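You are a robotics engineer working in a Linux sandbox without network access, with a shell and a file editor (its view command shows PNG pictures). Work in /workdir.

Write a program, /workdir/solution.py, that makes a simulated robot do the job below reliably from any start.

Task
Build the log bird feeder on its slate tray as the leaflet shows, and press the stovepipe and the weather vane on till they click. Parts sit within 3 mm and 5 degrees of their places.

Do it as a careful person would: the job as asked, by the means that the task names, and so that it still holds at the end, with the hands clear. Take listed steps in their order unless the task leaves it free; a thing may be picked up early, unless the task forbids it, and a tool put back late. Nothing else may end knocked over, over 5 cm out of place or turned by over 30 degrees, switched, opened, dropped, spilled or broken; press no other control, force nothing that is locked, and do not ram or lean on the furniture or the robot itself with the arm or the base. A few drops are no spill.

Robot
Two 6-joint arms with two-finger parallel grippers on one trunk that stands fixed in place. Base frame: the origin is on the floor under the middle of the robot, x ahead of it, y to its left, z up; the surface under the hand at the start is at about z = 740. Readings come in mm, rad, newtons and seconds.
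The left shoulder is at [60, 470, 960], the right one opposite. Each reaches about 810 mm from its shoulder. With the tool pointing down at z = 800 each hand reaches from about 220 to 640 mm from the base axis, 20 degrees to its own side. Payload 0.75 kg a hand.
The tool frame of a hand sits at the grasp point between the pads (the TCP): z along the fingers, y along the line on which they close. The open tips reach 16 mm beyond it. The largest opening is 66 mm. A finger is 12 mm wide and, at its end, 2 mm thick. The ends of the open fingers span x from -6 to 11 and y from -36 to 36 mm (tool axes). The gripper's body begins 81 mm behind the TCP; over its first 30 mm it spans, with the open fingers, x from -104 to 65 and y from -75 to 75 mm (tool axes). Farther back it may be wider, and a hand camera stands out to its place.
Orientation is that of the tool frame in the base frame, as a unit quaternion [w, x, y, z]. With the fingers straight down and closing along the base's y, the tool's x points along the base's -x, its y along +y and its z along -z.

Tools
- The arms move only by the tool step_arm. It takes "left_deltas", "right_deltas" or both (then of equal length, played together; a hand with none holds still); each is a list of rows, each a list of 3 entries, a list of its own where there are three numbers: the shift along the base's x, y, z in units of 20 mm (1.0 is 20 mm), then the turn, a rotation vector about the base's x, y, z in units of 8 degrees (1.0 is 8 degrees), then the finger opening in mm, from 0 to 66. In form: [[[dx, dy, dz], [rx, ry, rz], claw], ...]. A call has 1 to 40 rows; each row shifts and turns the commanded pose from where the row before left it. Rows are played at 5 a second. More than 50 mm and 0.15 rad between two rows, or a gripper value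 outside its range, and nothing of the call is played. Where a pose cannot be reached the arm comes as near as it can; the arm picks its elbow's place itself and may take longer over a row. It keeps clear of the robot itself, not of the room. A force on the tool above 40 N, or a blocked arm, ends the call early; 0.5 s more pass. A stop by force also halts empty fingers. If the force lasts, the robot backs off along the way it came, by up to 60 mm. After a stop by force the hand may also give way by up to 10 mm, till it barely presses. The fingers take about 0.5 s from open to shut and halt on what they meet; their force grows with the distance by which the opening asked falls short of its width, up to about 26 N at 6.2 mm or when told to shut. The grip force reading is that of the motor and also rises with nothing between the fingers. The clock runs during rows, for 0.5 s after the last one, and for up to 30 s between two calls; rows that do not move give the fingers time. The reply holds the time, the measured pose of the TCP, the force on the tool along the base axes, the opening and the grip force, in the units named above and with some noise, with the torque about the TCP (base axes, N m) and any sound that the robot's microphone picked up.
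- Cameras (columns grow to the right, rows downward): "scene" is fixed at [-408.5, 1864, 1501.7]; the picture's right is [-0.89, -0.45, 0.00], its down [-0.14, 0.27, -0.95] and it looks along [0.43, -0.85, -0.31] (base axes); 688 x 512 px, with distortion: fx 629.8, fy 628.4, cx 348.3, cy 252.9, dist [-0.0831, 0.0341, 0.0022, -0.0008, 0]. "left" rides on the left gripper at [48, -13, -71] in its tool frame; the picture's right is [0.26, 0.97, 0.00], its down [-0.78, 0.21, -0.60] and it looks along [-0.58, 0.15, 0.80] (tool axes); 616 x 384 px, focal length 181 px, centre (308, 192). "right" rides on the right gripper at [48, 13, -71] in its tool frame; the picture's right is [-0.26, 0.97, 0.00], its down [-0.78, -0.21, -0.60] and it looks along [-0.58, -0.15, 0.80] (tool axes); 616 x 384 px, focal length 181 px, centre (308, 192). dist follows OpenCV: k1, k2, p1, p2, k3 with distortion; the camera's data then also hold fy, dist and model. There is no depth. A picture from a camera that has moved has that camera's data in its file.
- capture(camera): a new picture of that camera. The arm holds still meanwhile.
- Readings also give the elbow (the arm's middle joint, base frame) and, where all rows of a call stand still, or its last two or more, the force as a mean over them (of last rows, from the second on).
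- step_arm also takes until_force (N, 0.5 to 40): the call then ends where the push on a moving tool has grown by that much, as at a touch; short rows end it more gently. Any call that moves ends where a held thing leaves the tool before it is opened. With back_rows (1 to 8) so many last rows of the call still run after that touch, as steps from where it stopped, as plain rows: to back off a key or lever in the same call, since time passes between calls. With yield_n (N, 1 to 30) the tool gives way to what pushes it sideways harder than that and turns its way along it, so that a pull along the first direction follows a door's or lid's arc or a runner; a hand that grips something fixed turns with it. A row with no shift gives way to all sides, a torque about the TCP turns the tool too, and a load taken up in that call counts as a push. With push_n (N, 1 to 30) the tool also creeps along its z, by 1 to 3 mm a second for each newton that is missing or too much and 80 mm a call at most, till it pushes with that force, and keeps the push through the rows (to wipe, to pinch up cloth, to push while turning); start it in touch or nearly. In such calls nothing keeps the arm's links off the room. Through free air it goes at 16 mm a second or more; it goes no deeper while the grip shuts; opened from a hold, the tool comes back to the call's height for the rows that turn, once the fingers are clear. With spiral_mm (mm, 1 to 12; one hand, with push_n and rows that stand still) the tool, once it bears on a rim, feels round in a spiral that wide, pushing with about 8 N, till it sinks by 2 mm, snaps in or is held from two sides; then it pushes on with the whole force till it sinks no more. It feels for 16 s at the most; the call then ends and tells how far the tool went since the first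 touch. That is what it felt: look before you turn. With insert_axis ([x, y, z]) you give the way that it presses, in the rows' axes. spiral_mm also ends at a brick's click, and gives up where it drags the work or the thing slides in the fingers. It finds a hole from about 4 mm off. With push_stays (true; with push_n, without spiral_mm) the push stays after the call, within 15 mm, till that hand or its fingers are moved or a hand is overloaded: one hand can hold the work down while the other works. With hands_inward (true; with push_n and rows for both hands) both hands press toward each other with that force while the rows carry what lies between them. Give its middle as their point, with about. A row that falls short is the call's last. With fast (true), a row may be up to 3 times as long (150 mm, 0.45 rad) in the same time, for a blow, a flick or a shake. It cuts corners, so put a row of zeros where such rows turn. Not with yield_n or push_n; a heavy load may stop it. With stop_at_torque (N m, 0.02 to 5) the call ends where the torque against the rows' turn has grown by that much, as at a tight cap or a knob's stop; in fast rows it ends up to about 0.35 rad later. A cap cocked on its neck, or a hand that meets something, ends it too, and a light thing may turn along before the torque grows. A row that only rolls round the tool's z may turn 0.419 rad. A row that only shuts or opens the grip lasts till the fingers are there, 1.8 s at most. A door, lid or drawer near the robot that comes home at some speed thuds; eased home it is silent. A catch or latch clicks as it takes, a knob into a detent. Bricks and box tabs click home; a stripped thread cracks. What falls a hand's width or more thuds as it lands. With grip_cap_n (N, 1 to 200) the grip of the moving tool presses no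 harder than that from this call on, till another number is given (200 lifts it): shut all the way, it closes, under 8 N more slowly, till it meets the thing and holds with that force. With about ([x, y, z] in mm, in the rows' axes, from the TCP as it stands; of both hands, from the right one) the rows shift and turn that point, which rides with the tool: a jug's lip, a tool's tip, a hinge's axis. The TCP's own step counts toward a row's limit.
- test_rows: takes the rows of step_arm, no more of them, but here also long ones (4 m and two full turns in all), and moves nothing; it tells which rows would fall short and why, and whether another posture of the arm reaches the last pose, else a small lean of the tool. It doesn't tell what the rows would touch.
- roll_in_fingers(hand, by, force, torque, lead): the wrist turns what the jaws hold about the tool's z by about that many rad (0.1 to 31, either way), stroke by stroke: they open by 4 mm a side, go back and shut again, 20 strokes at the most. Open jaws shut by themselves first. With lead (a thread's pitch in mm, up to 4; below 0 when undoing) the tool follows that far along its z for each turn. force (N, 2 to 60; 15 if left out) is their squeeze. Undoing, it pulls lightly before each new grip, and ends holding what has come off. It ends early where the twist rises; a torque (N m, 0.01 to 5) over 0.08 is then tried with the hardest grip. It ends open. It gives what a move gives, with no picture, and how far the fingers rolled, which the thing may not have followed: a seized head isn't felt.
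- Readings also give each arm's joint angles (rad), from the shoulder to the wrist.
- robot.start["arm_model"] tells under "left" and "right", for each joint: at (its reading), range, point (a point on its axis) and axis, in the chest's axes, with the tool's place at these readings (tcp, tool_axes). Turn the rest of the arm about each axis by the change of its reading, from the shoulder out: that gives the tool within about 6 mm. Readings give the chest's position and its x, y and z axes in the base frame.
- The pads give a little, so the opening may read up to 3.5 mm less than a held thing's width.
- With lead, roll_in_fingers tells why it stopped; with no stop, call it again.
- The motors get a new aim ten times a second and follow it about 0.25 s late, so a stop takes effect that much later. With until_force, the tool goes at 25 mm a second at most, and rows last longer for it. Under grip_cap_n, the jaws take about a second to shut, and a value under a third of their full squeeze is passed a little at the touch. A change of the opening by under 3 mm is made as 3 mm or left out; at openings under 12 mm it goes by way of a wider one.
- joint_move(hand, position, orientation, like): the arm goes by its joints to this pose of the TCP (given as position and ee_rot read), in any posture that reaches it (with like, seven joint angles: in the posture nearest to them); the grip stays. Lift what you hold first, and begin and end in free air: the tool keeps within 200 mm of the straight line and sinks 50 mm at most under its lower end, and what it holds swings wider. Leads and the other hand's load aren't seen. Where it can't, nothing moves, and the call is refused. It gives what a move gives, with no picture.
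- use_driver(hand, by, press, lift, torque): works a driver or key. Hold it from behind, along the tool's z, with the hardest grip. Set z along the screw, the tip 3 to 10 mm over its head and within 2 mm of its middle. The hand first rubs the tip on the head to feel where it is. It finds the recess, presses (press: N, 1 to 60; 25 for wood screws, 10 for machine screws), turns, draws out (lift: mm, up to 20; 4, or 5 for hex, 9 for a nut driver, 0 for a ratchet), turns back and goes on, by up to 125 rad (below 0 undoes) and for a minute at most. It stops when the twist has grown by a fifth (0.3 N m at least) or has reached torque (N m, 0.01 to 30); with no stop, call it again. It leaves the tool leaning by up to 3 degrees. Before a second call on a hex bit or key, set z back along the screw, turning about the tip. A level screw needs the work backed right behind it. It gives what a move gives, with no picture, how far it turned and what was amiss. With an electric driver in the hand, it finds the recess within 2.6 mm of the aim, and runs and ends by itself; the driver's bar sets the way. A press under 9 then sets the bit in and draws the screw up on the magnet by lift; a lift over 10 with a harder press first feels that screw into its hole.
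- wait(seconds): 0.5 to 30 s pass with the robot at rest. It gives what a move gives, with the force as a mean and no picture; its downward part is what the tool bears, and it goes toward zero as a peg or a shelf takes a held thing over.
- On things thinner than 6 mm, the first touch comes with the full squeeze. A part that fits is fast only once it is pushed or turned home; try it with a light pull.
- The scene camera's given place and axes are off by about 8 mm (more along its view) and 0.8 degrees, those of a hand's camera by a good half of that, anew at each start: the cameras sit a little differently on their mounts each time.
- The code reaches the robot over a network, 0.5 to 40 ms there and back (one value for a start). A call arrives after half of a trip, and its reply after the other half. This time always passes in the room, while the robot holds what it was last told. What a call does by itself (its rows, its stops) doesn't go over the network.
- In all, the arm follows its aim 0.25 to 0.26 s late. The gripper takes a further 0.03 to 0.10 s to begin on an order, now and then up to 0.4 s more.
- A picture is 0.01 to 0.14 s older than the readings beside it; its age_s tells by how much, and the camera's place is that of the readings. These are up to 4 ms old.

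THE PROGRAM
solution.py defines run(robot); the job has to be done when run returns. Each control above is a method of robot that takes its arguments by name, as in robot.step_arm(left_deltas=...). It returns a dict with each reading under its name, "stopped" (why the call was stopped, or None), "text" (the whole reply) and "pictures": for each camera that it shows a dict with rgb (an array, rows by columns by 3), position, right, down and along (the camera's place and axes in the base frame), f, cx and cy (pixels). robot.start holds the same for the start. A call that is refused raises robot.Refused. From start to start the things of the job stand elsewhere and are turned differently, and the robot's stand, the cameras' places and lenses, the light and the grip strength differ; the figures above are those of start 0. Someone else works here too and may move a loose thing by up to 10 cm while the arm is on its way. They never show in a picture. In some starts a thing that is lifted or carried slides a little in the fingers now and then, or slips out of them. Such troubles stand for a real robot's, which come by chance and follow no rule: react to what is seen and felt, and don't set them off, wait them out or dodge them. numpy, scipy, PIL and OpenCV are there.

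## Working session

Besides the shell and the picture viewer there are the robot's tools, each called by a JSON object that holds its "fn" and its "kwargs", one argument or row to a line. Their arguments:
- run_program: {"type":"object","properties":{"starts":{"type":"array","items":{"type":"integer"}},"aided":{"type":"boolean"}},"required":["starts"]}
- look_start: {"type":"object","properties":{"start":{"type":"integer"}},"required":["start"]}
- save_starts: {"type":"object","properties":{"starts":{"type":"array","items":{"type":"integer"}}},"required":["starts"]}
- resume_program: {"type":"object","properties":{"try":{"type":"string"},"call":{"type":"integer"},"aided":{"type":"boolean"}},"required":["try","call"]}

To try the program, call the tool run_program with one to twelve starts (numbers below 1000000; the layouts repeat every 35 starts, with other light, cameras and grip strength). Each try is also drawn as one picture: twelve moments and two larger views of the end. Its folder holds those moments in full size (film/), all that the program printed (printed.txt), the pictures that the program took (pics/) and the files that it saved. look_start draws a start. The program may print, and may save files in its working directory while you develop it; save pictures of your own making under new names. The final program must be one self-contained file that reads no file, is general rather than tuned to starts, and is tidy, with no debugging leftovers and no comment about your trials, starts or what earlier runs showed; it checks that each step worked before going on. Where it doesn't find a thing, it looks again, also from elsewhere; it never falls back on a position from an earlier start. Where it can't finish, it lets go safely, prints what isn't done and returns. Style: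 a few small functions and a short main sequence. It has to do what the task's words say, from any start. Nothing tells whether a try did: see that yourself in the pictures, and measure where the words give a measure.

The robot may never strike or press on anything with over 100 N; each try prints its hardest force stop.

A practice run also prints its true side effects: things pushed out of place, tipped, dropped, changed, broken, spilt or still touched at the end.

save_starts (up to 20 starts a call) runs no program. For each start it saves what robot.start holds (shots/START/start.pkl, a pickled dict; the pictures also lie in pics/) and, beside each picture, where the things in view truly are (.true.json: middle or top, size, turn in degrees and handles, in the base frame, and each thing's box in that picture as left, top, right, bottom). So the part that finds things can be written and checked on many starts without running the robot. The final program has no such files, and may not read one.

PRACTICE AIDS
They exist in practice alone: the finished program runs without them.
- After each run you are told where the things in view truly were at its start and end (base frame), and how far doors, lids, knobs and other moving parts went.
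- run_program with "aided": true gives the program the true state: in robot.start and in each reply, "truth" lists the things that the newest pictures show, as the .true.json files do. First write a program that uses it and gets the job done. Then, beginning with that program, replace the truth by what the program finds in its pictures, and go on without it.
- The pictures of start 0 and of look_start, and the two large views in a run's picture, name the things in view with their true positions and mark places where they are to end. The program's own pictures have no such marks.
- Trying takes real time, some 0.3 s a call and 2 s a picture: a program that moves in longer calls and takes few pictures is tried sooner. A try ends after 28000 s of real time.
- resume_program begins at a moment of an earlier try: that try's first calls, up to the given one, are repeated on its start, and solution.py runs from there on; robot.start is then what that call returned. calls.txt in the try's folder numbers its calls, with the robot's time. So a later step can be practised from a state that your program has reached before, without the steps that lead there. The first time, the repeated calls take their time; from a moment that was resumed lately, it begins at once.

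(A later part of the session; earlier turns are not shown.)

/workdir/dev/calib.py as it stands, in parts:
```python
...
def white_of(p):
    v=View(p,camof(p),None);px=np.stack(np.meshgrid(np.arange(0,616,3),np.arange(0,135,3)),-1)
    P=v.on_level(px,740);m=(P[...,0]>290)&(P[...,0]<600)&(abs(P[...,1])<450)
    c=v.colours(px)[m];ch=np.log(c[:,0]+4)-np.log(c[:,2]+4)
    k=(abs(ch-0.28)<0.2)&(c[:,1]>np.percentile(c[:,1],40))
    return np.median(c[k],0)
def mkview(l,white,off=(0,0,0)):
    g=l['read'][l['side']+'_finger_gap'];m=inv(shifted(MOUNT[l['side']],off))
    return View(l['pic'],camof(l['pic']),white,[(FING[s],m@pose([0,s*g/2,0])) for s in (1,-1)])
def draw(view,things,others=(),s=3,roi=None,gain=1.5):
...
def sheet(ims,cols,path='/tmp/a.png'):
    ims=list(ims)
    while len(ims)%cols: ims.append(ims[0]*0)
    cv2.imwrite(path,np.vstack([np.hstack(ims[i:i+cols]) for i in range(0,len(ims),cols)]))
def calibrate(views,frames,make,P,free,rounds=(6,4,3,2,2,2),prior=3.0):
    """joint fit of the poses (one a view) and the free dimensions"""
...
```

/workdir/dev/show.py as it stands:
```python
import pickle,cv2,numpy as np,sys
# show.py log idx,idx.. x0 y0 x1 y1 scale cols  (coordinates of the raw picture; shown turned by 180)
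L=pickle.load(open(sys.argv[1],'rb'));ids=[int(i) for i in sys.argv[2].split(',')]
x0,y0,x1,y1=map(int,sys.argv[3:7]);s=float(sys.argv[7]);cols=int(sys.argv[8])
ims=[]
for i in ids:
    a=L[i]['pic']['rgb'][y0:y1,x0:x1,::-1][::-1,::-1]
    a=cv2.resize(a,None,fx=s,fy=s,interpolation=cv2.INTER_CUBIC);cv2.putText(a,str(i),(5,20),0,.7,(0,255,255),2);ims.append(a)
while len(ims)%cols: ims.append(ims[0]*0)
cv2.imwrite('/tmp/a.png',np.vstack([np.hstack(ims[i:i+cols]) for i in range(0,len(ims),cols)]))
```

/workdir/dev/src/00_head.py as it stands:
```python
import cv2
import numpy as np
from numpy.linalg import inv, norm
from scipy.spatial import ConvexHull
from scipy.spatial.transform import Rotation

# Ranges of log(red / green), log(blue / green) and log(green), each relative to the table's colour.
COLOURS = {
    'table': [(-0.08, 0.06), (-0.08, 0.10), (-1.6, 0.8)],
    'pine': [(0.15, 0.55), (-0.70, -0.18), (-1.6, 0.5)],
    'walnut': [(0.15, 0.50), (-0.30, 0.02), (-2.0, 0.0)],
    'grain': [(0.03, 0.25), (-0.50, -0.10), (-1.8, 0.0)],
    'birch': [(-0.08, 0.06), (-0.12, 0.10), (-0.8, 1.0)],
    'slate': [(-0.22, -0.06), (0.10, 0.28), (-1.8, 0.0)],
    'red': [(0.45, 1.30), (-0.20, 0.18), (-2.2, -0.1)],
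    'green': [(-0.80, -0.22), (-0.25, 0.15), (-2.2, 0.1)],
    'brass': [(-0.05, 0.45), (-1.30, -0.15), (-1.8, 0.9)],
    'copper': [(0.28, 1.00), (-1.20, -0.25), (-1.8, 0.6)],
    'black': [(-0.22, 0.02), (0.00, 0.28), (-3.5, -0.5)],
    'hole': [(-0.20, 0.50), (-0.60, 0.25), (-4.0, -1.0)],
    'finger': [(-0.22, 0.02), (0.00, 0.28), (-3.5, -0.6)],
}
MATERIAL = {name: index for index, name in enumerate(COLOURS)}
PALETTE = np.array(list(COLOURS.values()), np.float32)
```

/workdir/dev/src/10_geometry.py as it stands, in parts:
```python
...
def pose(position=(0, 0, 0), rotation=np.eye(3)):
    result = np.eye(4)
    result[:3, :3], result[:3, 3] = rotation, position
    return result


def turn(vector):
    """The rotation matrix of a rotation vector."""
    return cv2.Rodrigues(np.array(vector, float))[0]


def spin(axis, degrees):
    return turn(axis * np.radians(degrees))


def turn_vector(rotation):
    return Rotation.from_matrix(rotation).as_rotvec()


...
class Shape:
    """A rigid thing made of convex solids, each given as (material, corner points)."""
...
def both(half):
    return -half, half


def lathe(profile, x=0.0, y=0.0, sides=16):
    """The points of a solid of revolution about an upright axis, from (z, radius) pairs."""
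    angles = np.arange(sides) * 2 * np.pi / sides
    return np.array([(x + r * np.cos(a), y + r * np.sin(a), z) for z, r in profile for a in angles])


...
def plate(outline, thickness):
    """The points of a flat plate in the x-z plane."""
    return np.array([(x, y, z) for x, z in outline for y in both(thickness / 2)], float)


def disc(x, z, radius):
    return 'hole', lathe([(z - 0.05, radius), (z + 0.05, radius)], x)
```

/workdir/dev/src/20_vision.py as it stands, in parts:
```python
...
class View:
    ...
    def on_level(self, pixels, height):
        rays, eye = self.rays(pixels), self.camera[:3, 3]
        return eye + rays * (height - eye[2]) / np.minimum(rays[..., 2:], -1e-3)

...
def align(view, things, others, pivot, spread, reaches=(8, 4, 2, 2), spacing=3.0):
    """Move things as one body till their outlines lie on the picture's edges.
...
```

View /tmp/a.png

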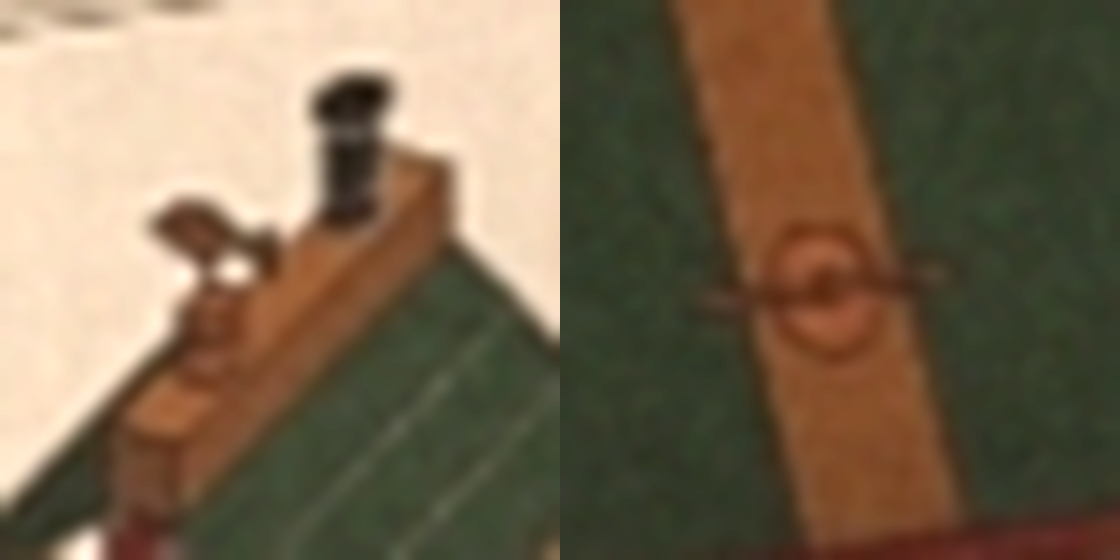

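View /tmp/b.png

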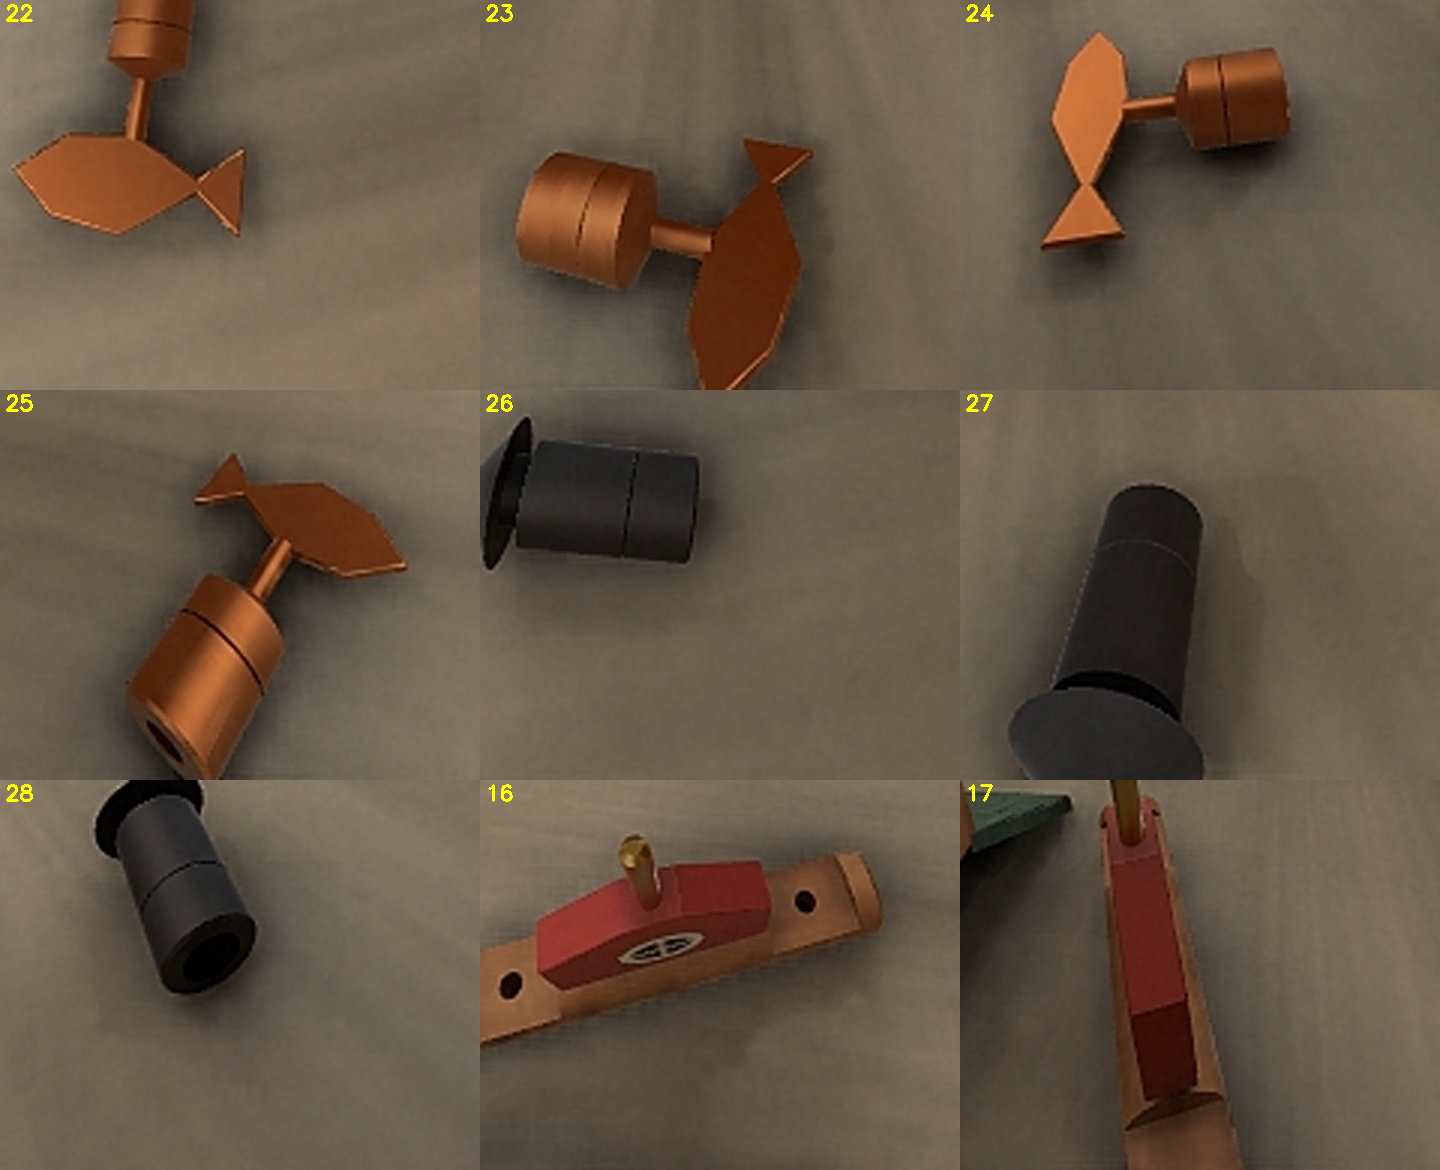

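```bash
cd /workdir; python dev/show.py runs/008_start190/log.pkl 11,12,13,14,15,18,19,20,21,29,30,31,32,33,16 188 0 428 160 2 3
```

```text
(no output)
```

View /tmp/a.png

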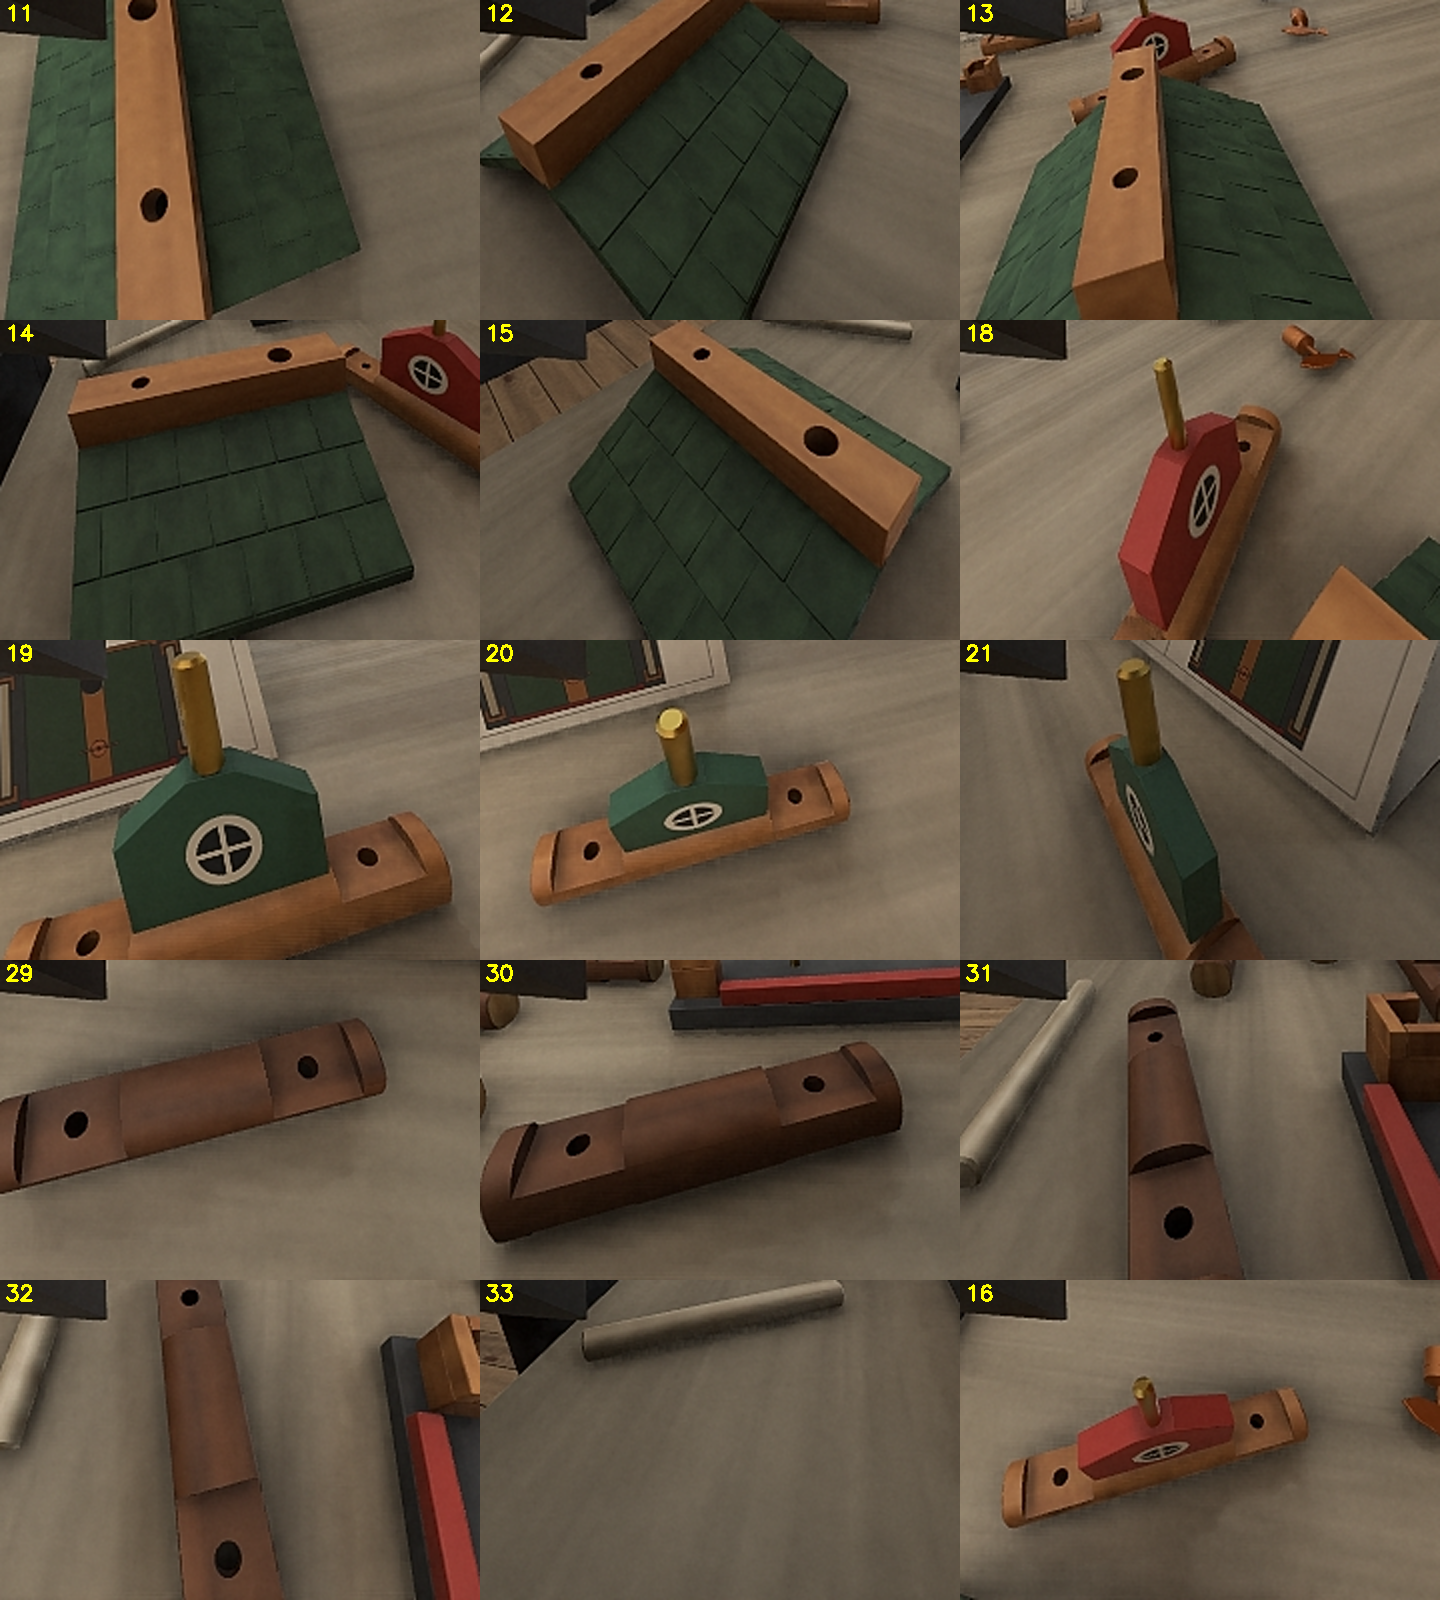

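```bash
cd /workdir/dev; cat > cal_parts.py <<'EOF'
exec(open('/workdir/dev/calib.py').read())
L=pickle.load(open('/workdir/runs/008_start190/log.pkl','rb'))
white=white_of(L[34]['pic'])
OFF=(-5.7,-1.8,5)
def logs(P,mat,hole):
    r=P['r'];sq=P['sq'];f=P['f']
    core=rod([(-hole-P['no'],r),(hole+P['no'],r)],sq);core[:,2]=np.where(abs(core[:,2])>5.5,np.sign(core[:,2])*f,core[:,2])
    s=[(mat,core),(mat,rod([(-hole+P['ni'],r),(hole-P['ni'],r)],sq))]
    for k in (1,-1):
        e=hole+P['e']
        s.append((mat,rod([(k*(hole+P['no']),r),(k*(e-1),r),(k*e,r-P['ch'])],sq)))
        s.append(('grain',rod([(k*e,r-P['ch']-.3),(k*(e+.05),r-P['ch']-.3)],sq)))
        s.append(disc(k*hole,f,P['hr']))
    return s
PL=dict(r=12,sq=2.5,f=6,no=14,ni=14,e=22,ch=1,hr=3.5)
def gable(P,mat):
    o=[(-P['w'],8),(P['w'],8),(P['w'],P['h1']),(P['w2'],P['h2']),(-P['w2'],P['h2']),(-P['w'],P['h1'])]
    return logs(P,'pine',45)+[(mat,plate(o,P['t'])),('brass',lathe([(P['h2'],P['pr']),(P['pt']-1.5,P['pr']),(P['pt'],P['pr2'])]))]
def roof(P):
    s=[('pine',box(both(P['bl']),both(P['bw']),(P['b0'],0))),disc(-35,0,P['h1']),disc(35,0,P['h2'])]
    for k in (1,-1):
        pts=[(x,k*y,z) for x in both(P['sl']) for y,z in [(P['bw'],P['z0']),(P['y1'],P['z1']),(P['y2'],P['z2']),(P['bw'],P['z0']-6)]]
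        s.append(('green',np.array(pts)))
    return s
def fit(ids,F0,make,P,free,rounds=(8,6,6,4,4,3,3,2,2,2),first=(20,12,8,4),spread=(10,10,10,3,3,5.),roi=(188,0,428,160),s=2,cols=3,L=L,white=white,off=OFF):
    views=[mkview(L[i],white,off) for i in ids];frames=[F0.copy() for i in ids];sh=Shape(make(P))
    for i,v in enumerate(views):
        m,f=align(v,[(sh,frames[i])],[],frames[i],np.array(spread,float),first);frames[i]=m@frames[i]
    P=calibrate(views,frames,make,P,free,rounds=rounds)
    for F in frames: print(F[:3,3],np.degrees(turn_vector(F[:3,:3]@F0[:3,:3].T)))
    sh=Shape(make(P))
    return P,[draw(v,[(sh,f)],s=s,roi=roi) for v,f in zip(views,frames)]
if __name__=='__main__':
    ims=[]
    P,im=fit([29,30,31,32],pose([316,-80,752],spin(Z,108)),lambda P:logs(P,'walnut',35),PL,['r','sq','f','no','ni','e','hr']);ims+=im
    G=dict(PL,w=31,h1=42,w2=8,h2=56,t=12,pr=5,pr2=4,pt=87)
    P,im=fit([19,20,21],pose([616,-270,752],spin(Z,-90)),lambda P:gable(P,'green'),G,['r','sq','f','no','ni','e','hr','w','h1','w2','h2','t','pr','pt']);ims+=im
    G=dict(P,pr=3,pr2=2)
    P,im=fit([16,17,18],pose([448,-403,752],spin(Z,-69)),lambda P:gable(P,'red'),G,['r','sq','f','no','ni','e','hr','w','h1','w2','h2','t','pr','pt']);ims+=im
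    sheet(ims,3)
EOF
python cal_parts.py; python - <<'EOF'
import pickle,numpy as np
L=pickle.load(open('/workdir/runs/008_start190/log.pkl','rb'))
for i in range(11,34):
    p=L[i]['pic'];print(i,L[i]['tag'],np.round(p['position']),np.round(p['along'],2),[ (t['name'],t.get('middle'),t.get('turn')) for t in (L[i]['truth'] or []) if 'roof' in str(t)][:1])
EOF
```

```text
[(0.96, 0.15), (0.77, 0.11), (0.96, 0.13), (0.97, 0.17)]
r=11.76(0.03), sq=2.73(0.03), f=6.10(0.09), no=13.98(0.23), ni=13.96(0.18), e=21.99(0.13), hr=3.30(0.03)
[315.21 -84.68 757.36] [-1.79  2.05 -2.71]
[323.34 -85.59 756.  ] [ 0.43 -1.72 -3.34]
[310.68 -84.33 757.04] [-0.36  4.16 -0.93]
[314.5  -89.68 756.13] [-1.59  5.94 -2.93]
[(0.96, 0.18), (0.96, 0.18), (0.95, 0.17)]
r=11.74(0.10), sq=2.79(0.10), f=6.34(0.08), no=14.30(0.38), ni=12.82(0.72), e=22.43(0.28), hr=1.43(0.15), w=30.08(0.15), h1=38.43(0.25), w2=6.96(0.26), h2=53.08(0.35), t=11.75(0.14), pr=4.91(0.04), pt=86.49(0.42)
[ 617.96 -276.    752.42] [ 0.18  1.01 -2.63]
[ 610.49 -270.93  753.24] [-0.21  1.89 -2.13]
[ 607.05 -269.1   754.57] [ 0.6   3.09 -0.49]
[(0.92, 0.21), (0.86, 0.21), (0.93, 0.14)]
r=11.58(0.13), sq=2.63(0.19), f=6.93(0.29), no=15.44(1.15), ni=12.16(1.09), e=22.60(0.58), hr=1.02(0.43), w=30.07(0.31), h1=38.28(0.45), w2=6.89(0.41), h2=52.88(0.57), t=11.66(0.16), pr=2.92(0.05), pt=86.29(0.75)
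[ 440.48 -401.95  755.92] [-0.09  2.15 -2.21]
[ 442.51 -407.2   761.41] [ 0.47  3.18 -0.63]
[ 448.84 -408.92  755.25] [-0.41  0.32 -2.76]
11 roof [ 284. -422.  956.] [ 0.56 -0.14 -0.82] []
12 roof [ 229. -506.  906.] [ 0.75  0.56 -0.35] []
13 roof [ 180. -422.  903.] [ 0.97 -0.18 -0.15] []
14 roof [ 318. -548.  924.] [ 0.16  0.93 -0.33] []
15 roof [ 412. -483.  934.] [-0.69  0.6  -0.4 ] []
16 red [ 412. -422.  955.] [ 0.66  0.06 -0.75] []
17 red [ 486. -504.  906.] [-0.16  0.93 -0.32] []
18 red [ 365. -358.  907.] [ 0.72 -0.61 -0.32] []
19 green [ 519. -277.  876.] [ 0.97 -0.18 -0.16] []
20 green [ 552. -276.  942.] [ 0.76 -0.16 -0.63] []
21 green [ 585. -364.  898.] [ 0.47  0.82 -0.33] []
22 vane [ 477. -549.  873.] [ 0.5  -0.17 -0.85] []
23 vane [ 478. -481.  844.] [-0.01 -0.95 -0.32] []
24 vane [ 475. -621.  840.] [ 0.32  0.89 -0.32] []
25 vane [ 547. -521.  848.] [-0.87 -0.3  -0.4 ] []
26 pipe [ 552. -565.  868.] [ 0.64 -0.17 -0.75] []
27 pipe [ 581. -500.  845.] [-0.18 -0.9  -0.41] []
28 pipe [ 543. -627.  840.] [ 0.61  0.73 -0.32] []
29 short [309. -92. 888.] [ 0.53 -0.01 -0.85] []
30 short [ 238. -112.  847.] [ 0.96  0.13 -0.24] []
31 short [ 346. -177.  852.] [-0.14  0.96 -0.24] []
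32 short [ 325. -109.  884.] [-0.02  0.6  -0.8 ] []
33 perch [ 322. -332.  848.] [-0.3   0.9  -0.32] []
```

View /tmp/a.png

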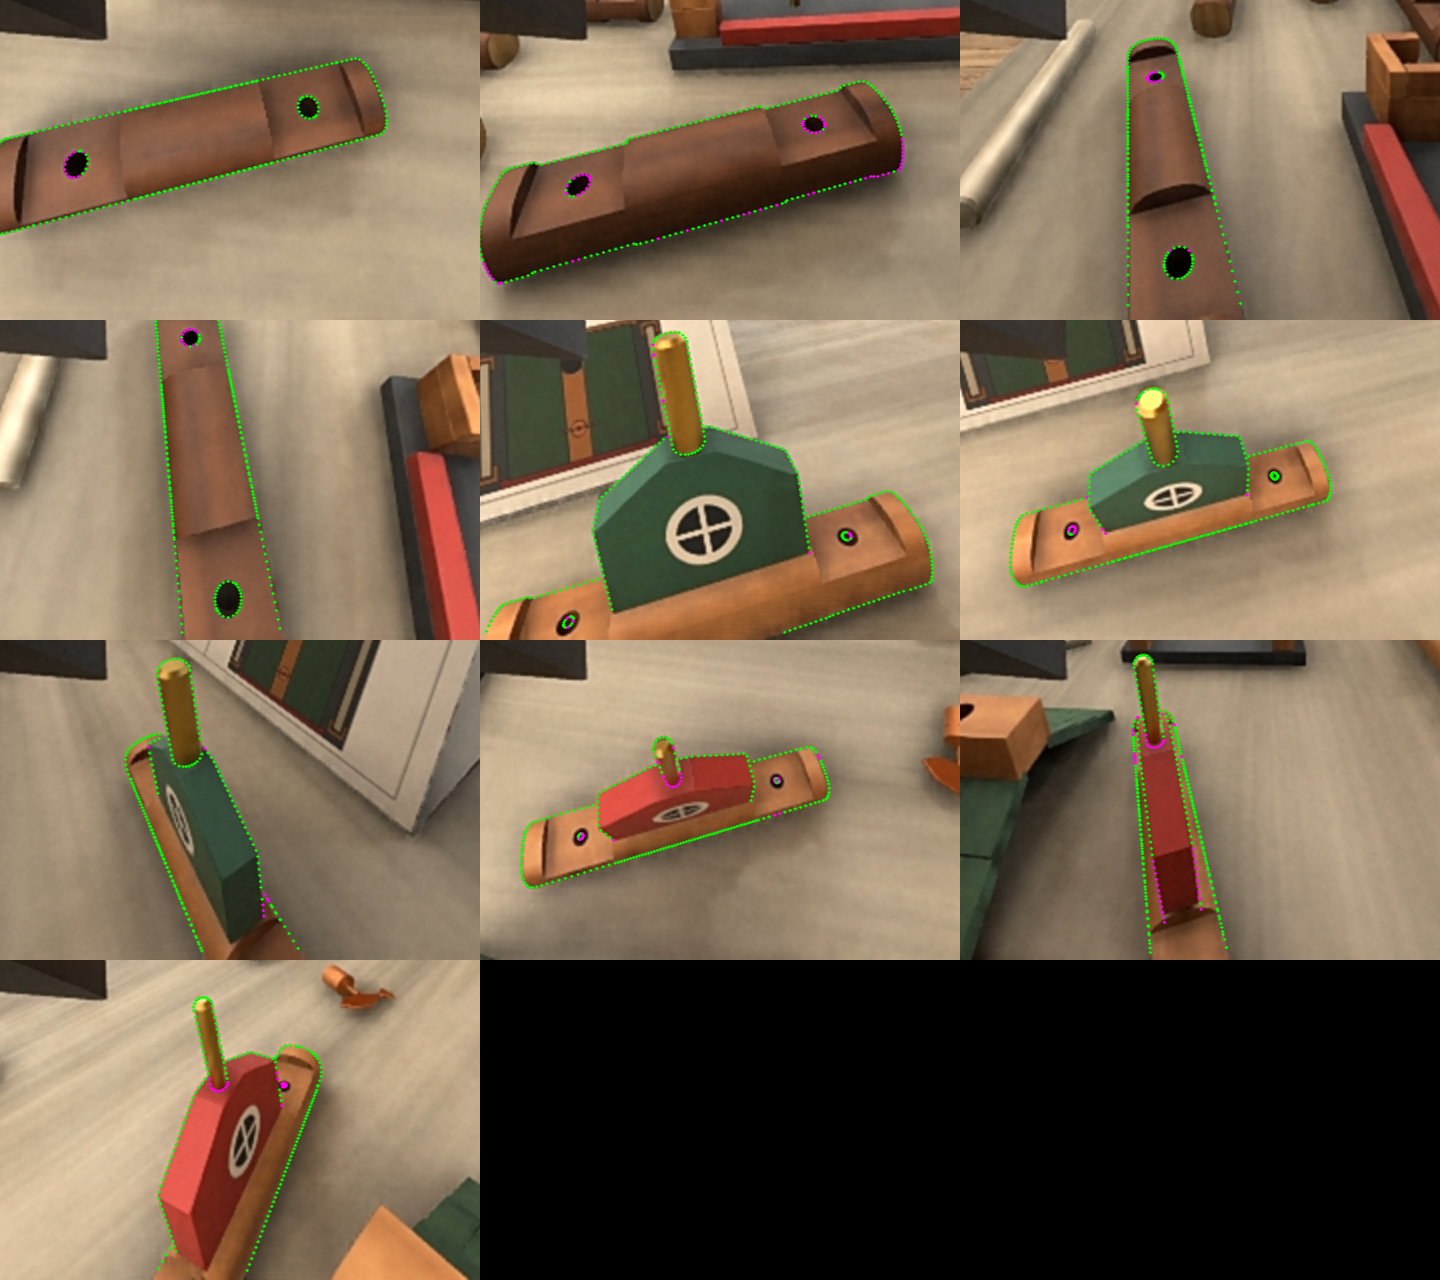

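```bash
cd /workdir/dev; sed -i "s/'hole': \[.*/'hole': [(-0.20, 0.80), (-0.90, 0.25), (-4.0, -0.8)],/" src/00_head.py; cat > cal2.py <<'EOF'
exec(open('/workdir/dev/cal_parts.py').read().split("if __name__")[0])
def vane(P):
    return [('copper',lathe([(0,P['r']),(P['h'],P['r'])])),('copper',lathe([(P['h'],P['sr']),(P['z0']+1,P['sr'])],sides=8)),
      ('copper',plate([(P['x0'],P['zc']),(P['x1'],P['z1']),(P['x2'],P['z2']),(P['x3'],P['zc']),(P['x4'],P['z0']),(P['x5'],P['z5'])],P['t'])),
      ('copper',plate([(P['x3']+.5,P['zc']),(P['x6'],P['z6']),(P['x6'],P['z7'])],P['t']))]
def pipe(P):
    return [('black',lathe([(0,P['r']),(P['h'],P['r'])])),('black',lathe([(P['h'],P['nr']),(P['c0'],P['nr'])])),('black',lathe([(P['c0'],P['cr']),(P['c0']+.6,P['cr']),(P['c1'],.5)]))]
if __name__=='__main__':
    ims=[]
    R=dict(bl=66,bw=10,b0=-22,h1=4,h2=6,sl=66,z0=-18,y1=72,z1=-63,y2=69,z2=-67)
    P,im=fit([11,12,13,14,15],pose([315,-420,807],spin(Z,-3)),roof,R,['bl','bw','h1','h2','sl','z0','y1','z1','z2'],first=(30,20,12,8,4),spread=(15,15,10,3,3,8));ims+=im
    def px(i,uv,z):
        v=mkview(L[i],white);return v.on_level(np.array([388-uv[0]/3,130-uv[1]/3]),z)
    for i,uv in [(24,(1285-960,95)),(24,(1180-960,105)),(24,(1125-960,110)),(24,(1100-960,32)),(24,(1088-960,185)),(24,(1043-960,247)),(24,(1123-960,235)),(24,(1053-960,117)),(26,(697-480,510-390)),(26,(530-480,495-390)),(26,(507-480,495-390))]: print(i,px(i,uv,752))
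    sheet(ims,3)
EOF
python cal2.py
```

```text
[(0.95, 0.16), (0.84, 0.18), (0.95, 0.19), (0.91, 0.25), (0.91, 0.19)]
bl=65.90(0.14), bw=11.92(0.05), h1=4.30(0.05), h2=6.22(0.08), sl=66.18(0.13), z0=-20.61(0.12), y1=73.15(0.16), z1=-61.70(0.19), z2=-64.73(0.54)
[ 322.65 -394.9   811.42] [0.07 1.84 0.53]
[ 324.16 -388.28  812.85] [2.38 1.25 1.95]
[ 330.2  -405.04  809.69] [ 0.47 -0.76 -0.21]
[ 322.72 -393.45  814.87] [1.69 2.11 1.06]
[ 324.76 -398.89  814.7 ] [0.22 3.09 1.23]
24 [ 510.64 -546.1   752.  ]
24 [ 491.46 -537.68  752.  ]
24 [ 481.25 -533.13  752.  ]
24 [ 481.78 -507.52  752.  ]
24 [ 471.24 -545.27  752.  ]
24 [ 462.6  -552.06  752.  ]
24 [ 474.67 -556.44  752.  ]
24 [ 467.64 -527.19  752.  ]
26 [ 577.47 -566.55  752.  ]
26 [ 588.46 -535.98  752.  ]
26 [ 589.62 -531.68  752.  ]
```

View /tmp/a.png

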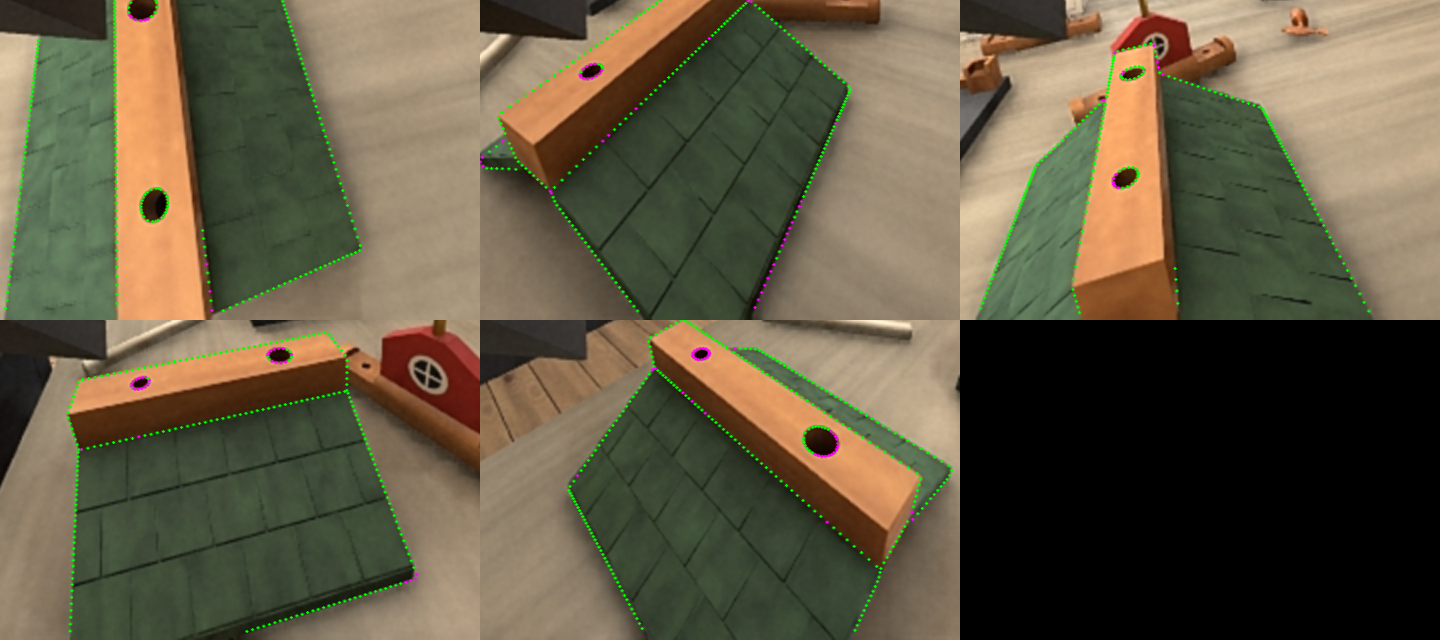

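```bash
cd /workdir/dev; sed -i "s/'hole': \[.*/'hole': [(-0.20, 0.80), (-0.90, 0.25), (-4.0, -0.45)],/" src/00_head.py; cat > cal3.py <<'EOF'
exec(open('/workdir/dev/cal2.py').read().split("if __name__")[0])
ims=[]
def lying(p,az,roll,tilt=0):
    a=spin(Z,az)@X;x=np.cross(a,Z)*roll
    return pose(p,turn(np.cross(a,Z)*np.radians(tilt))@np.column_stack([x,np.cross(a,x),a]))
V=dict(r=8,h=18,sr=1.7,z0=28,zc=35,x0=22,x1=13,z1=40.5,x2=0,z2=43,x3=-13,x4=0,x5=13,z5=29,t=1.6,x6=-22,z6=41,z7=29)
for i,p in [(22,(506,-548,750)),(23,(506,-548,750)),(25,(506,-548,750))]:
    v=mkview(L[i],white)
    print(v.on_level(np.array({22:[388-148/3,130-78/3],23:[388-(640-480)/3,130-230/3],25:[388-255/3,130-(600-390)/3]}[i]),750))
P,im=fit([22,23,24,25],lying([508,-546,750],156,1),vane,V,[k for k in V if k not in ('r','t')],first=(40,30,20,12,8,4),spread=(10,10,10,8,8,8),roi=(228,0,388,130),s=3);ims+=im
Pp=dict(r=9,h=30,nr=6,c0=34,cr=13,c1=40)
P,im=fit([26,27,28],lying([575,-566,752],72,1,5),pipe,Pp,['h','c0','cr','c1'],first=(40,30,20,12,8,4),spread=(10,10,10,8,8,.1),roi=(228,0,388,130),s=3);ims+=im
sheet(ims,3)
EOF
python cal3.py
```

```text
Traceback (most recent call last):
  File "/workdir/dev/cal3.py", line 1, in <module>
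    exec(open('/workdir/dev/cal2.py').read().split("if __name__")[0])
    ~~~~^^^^^^^^^^^^^^^^^^^^^^^^^^^^^^^^^^^^^^^^^^^^^^^^^^^^^^^^^^^^^
  File "<string>", line 1
    exec(open('/workdir/dev/cal_parts.py').read().split("
                                                        ^
SyntaxError: unterminated string literal (detected at line 1)
```

View /tmp/a.png

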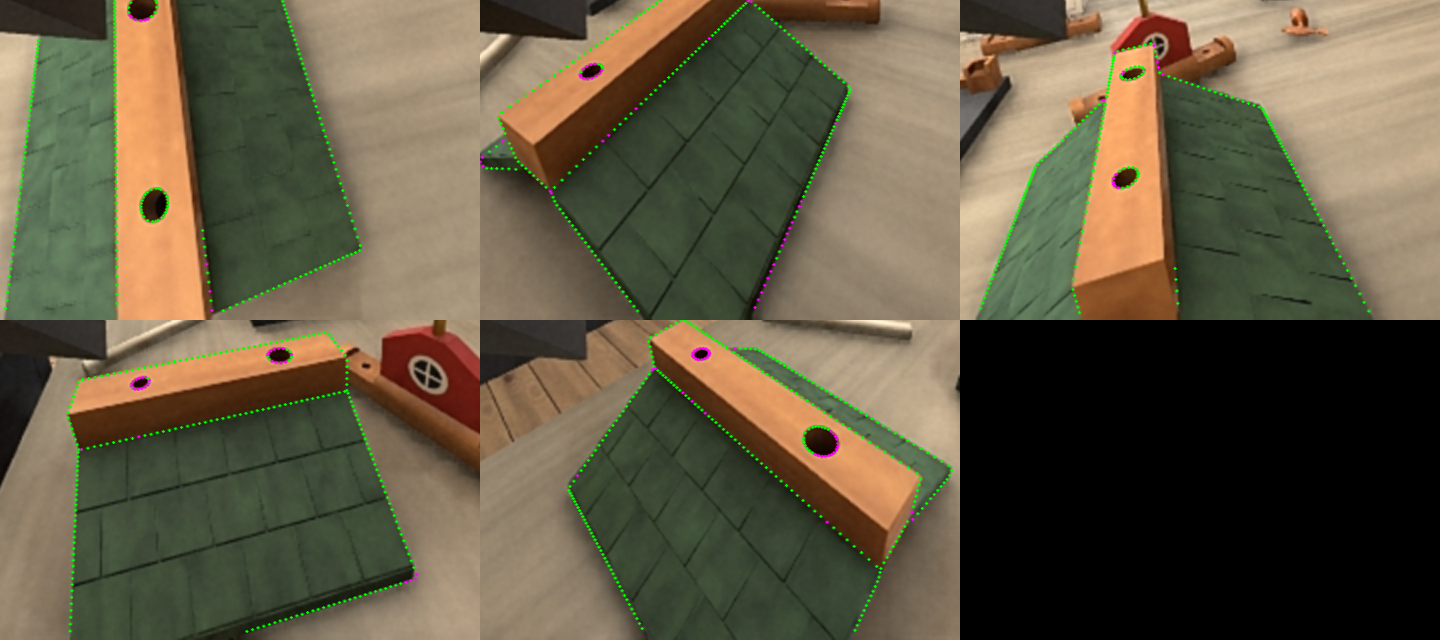

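```bash
cd /workdir/dev; sed -i '1s/.*/from cal_parts import */' cal2.py; sed -i '1s/.*/from cal2 import */' cal3.py; python cal3.py
```

```text
[ 492.99 -538.45  750.  ]
[ 499.93 -546.81  750.  ]
[ 494.41 -544.86  750.  ]
[(0.92, 0.24), (0.99, 0.22), (0.92, 0.22), (0.9, 0.21)]
h=17.68(0.11), sr=1.97(0.04), z0=29.64(0.19), zc=37.28(0.16), x0=19.26(0.14), x1=11.59(0.21), z1=42.97(0.19), x2=-0.29(0.17), z2=44.70(0.18), x3=-12.81(0.17), x4=-0.80(0.36), x5=12.13(0.22), z5=31.44(0.19), x6=-20.60(0.13), z6=43.44(0.21), z7=29.59(0.18)
[ 511.21 -544.87  751.2 ] [16.57  4.69  4.2 ]
[ 515.94 -551.14  752.62] [ 7.37 -1.82  3.34]
[ 510.1  -546.46  753.36] [10.72 -2.33  4.9 ]
[ 516.02 -550.91  753.46] [ 4.68 -1.08  4.49]
[(0.92, 0.21), (0.99, 0.17), (0.75, 0.28)]
h=30.38(1.20), c0=33.39(0.19), cr=12.92(0.09), c1=42.52(0.27)
[ 577.79 -565.7   751.3 ] [ 0.95  1.16 -1.26]
[ 582.15 -570.99  751.31] [-4.21 -9.11 -2.51]
[ 576.67 -566.64  747.76] [15.92 -2.43  3.33]
```

View /tmp/a.png

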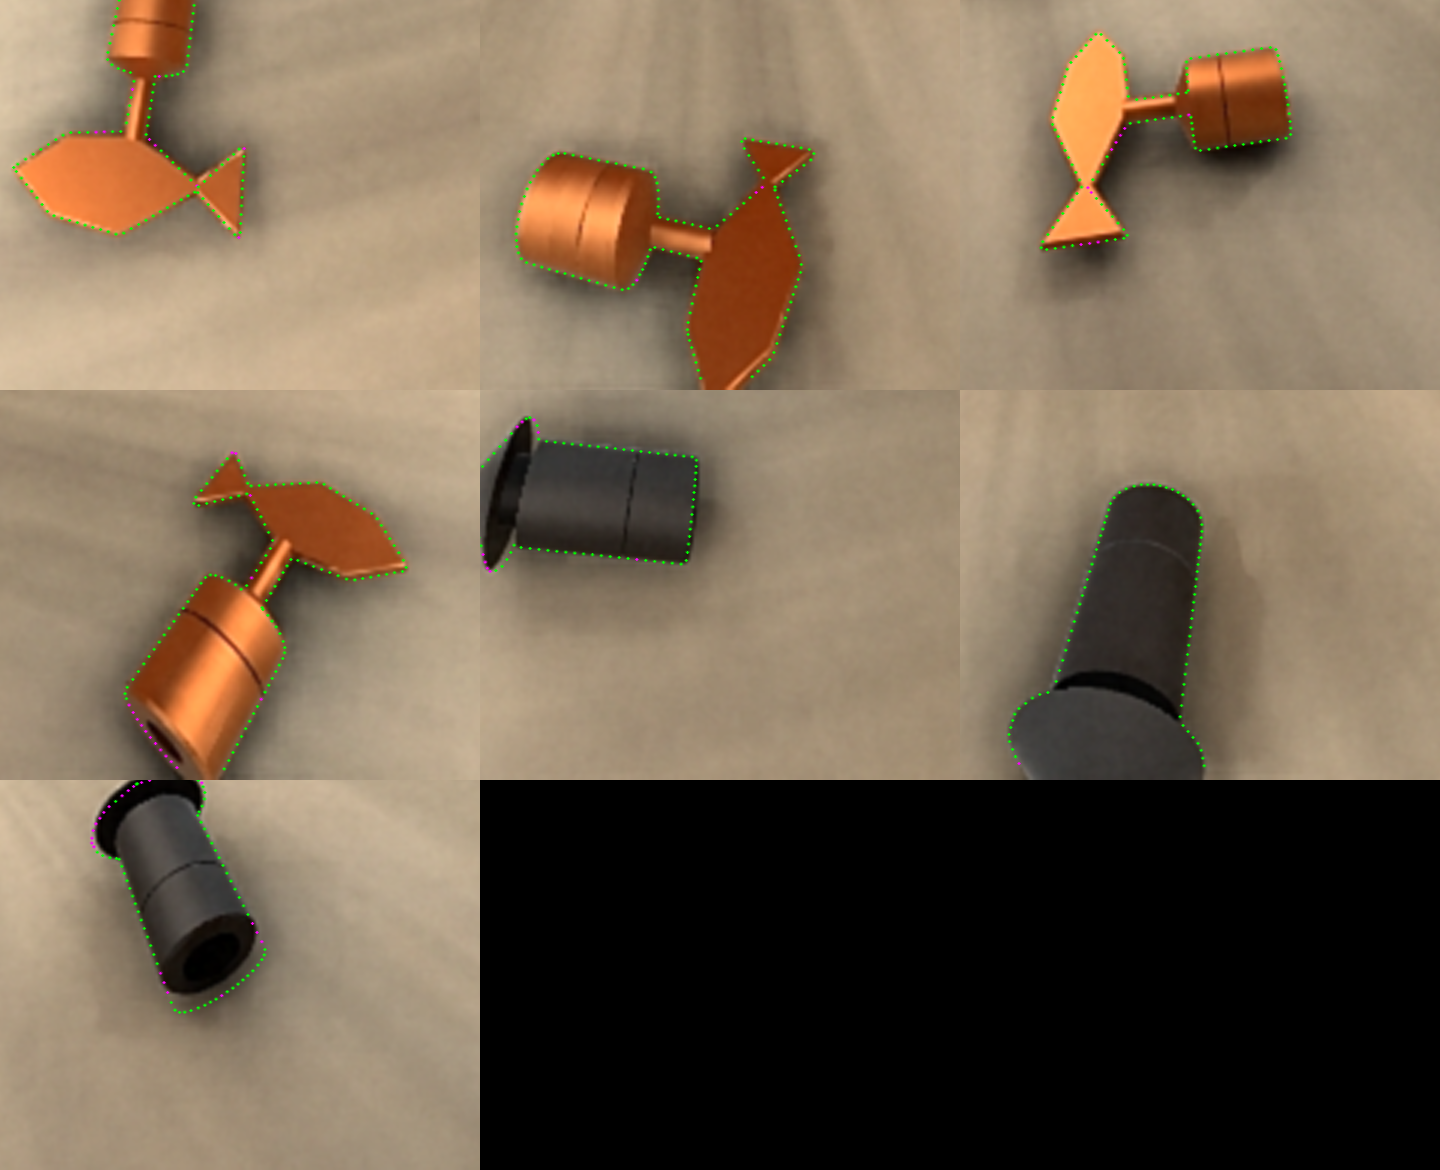

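```bash
cd /workdir/dev; python - <<'EOF'
from cal_parts import *
ims=[]
for i in [34,35,36,37,38]:
    p=L[i]['pic'];print(L[i]['read']['right_finger_gap'])
    im=np.clip((p['rgb'][::-1,::-1,::-1]/255.)**0.6*330,0,255).astype(np.uint8)
    ims.append(cv2.resize(im,None,fx=1.2,fy=1.2,interpolation=cv2.INTER_CUBIC))
sheet(ims,2)
EOF
```

```text
65.9
40.0
24.1
11.9
0.0
```

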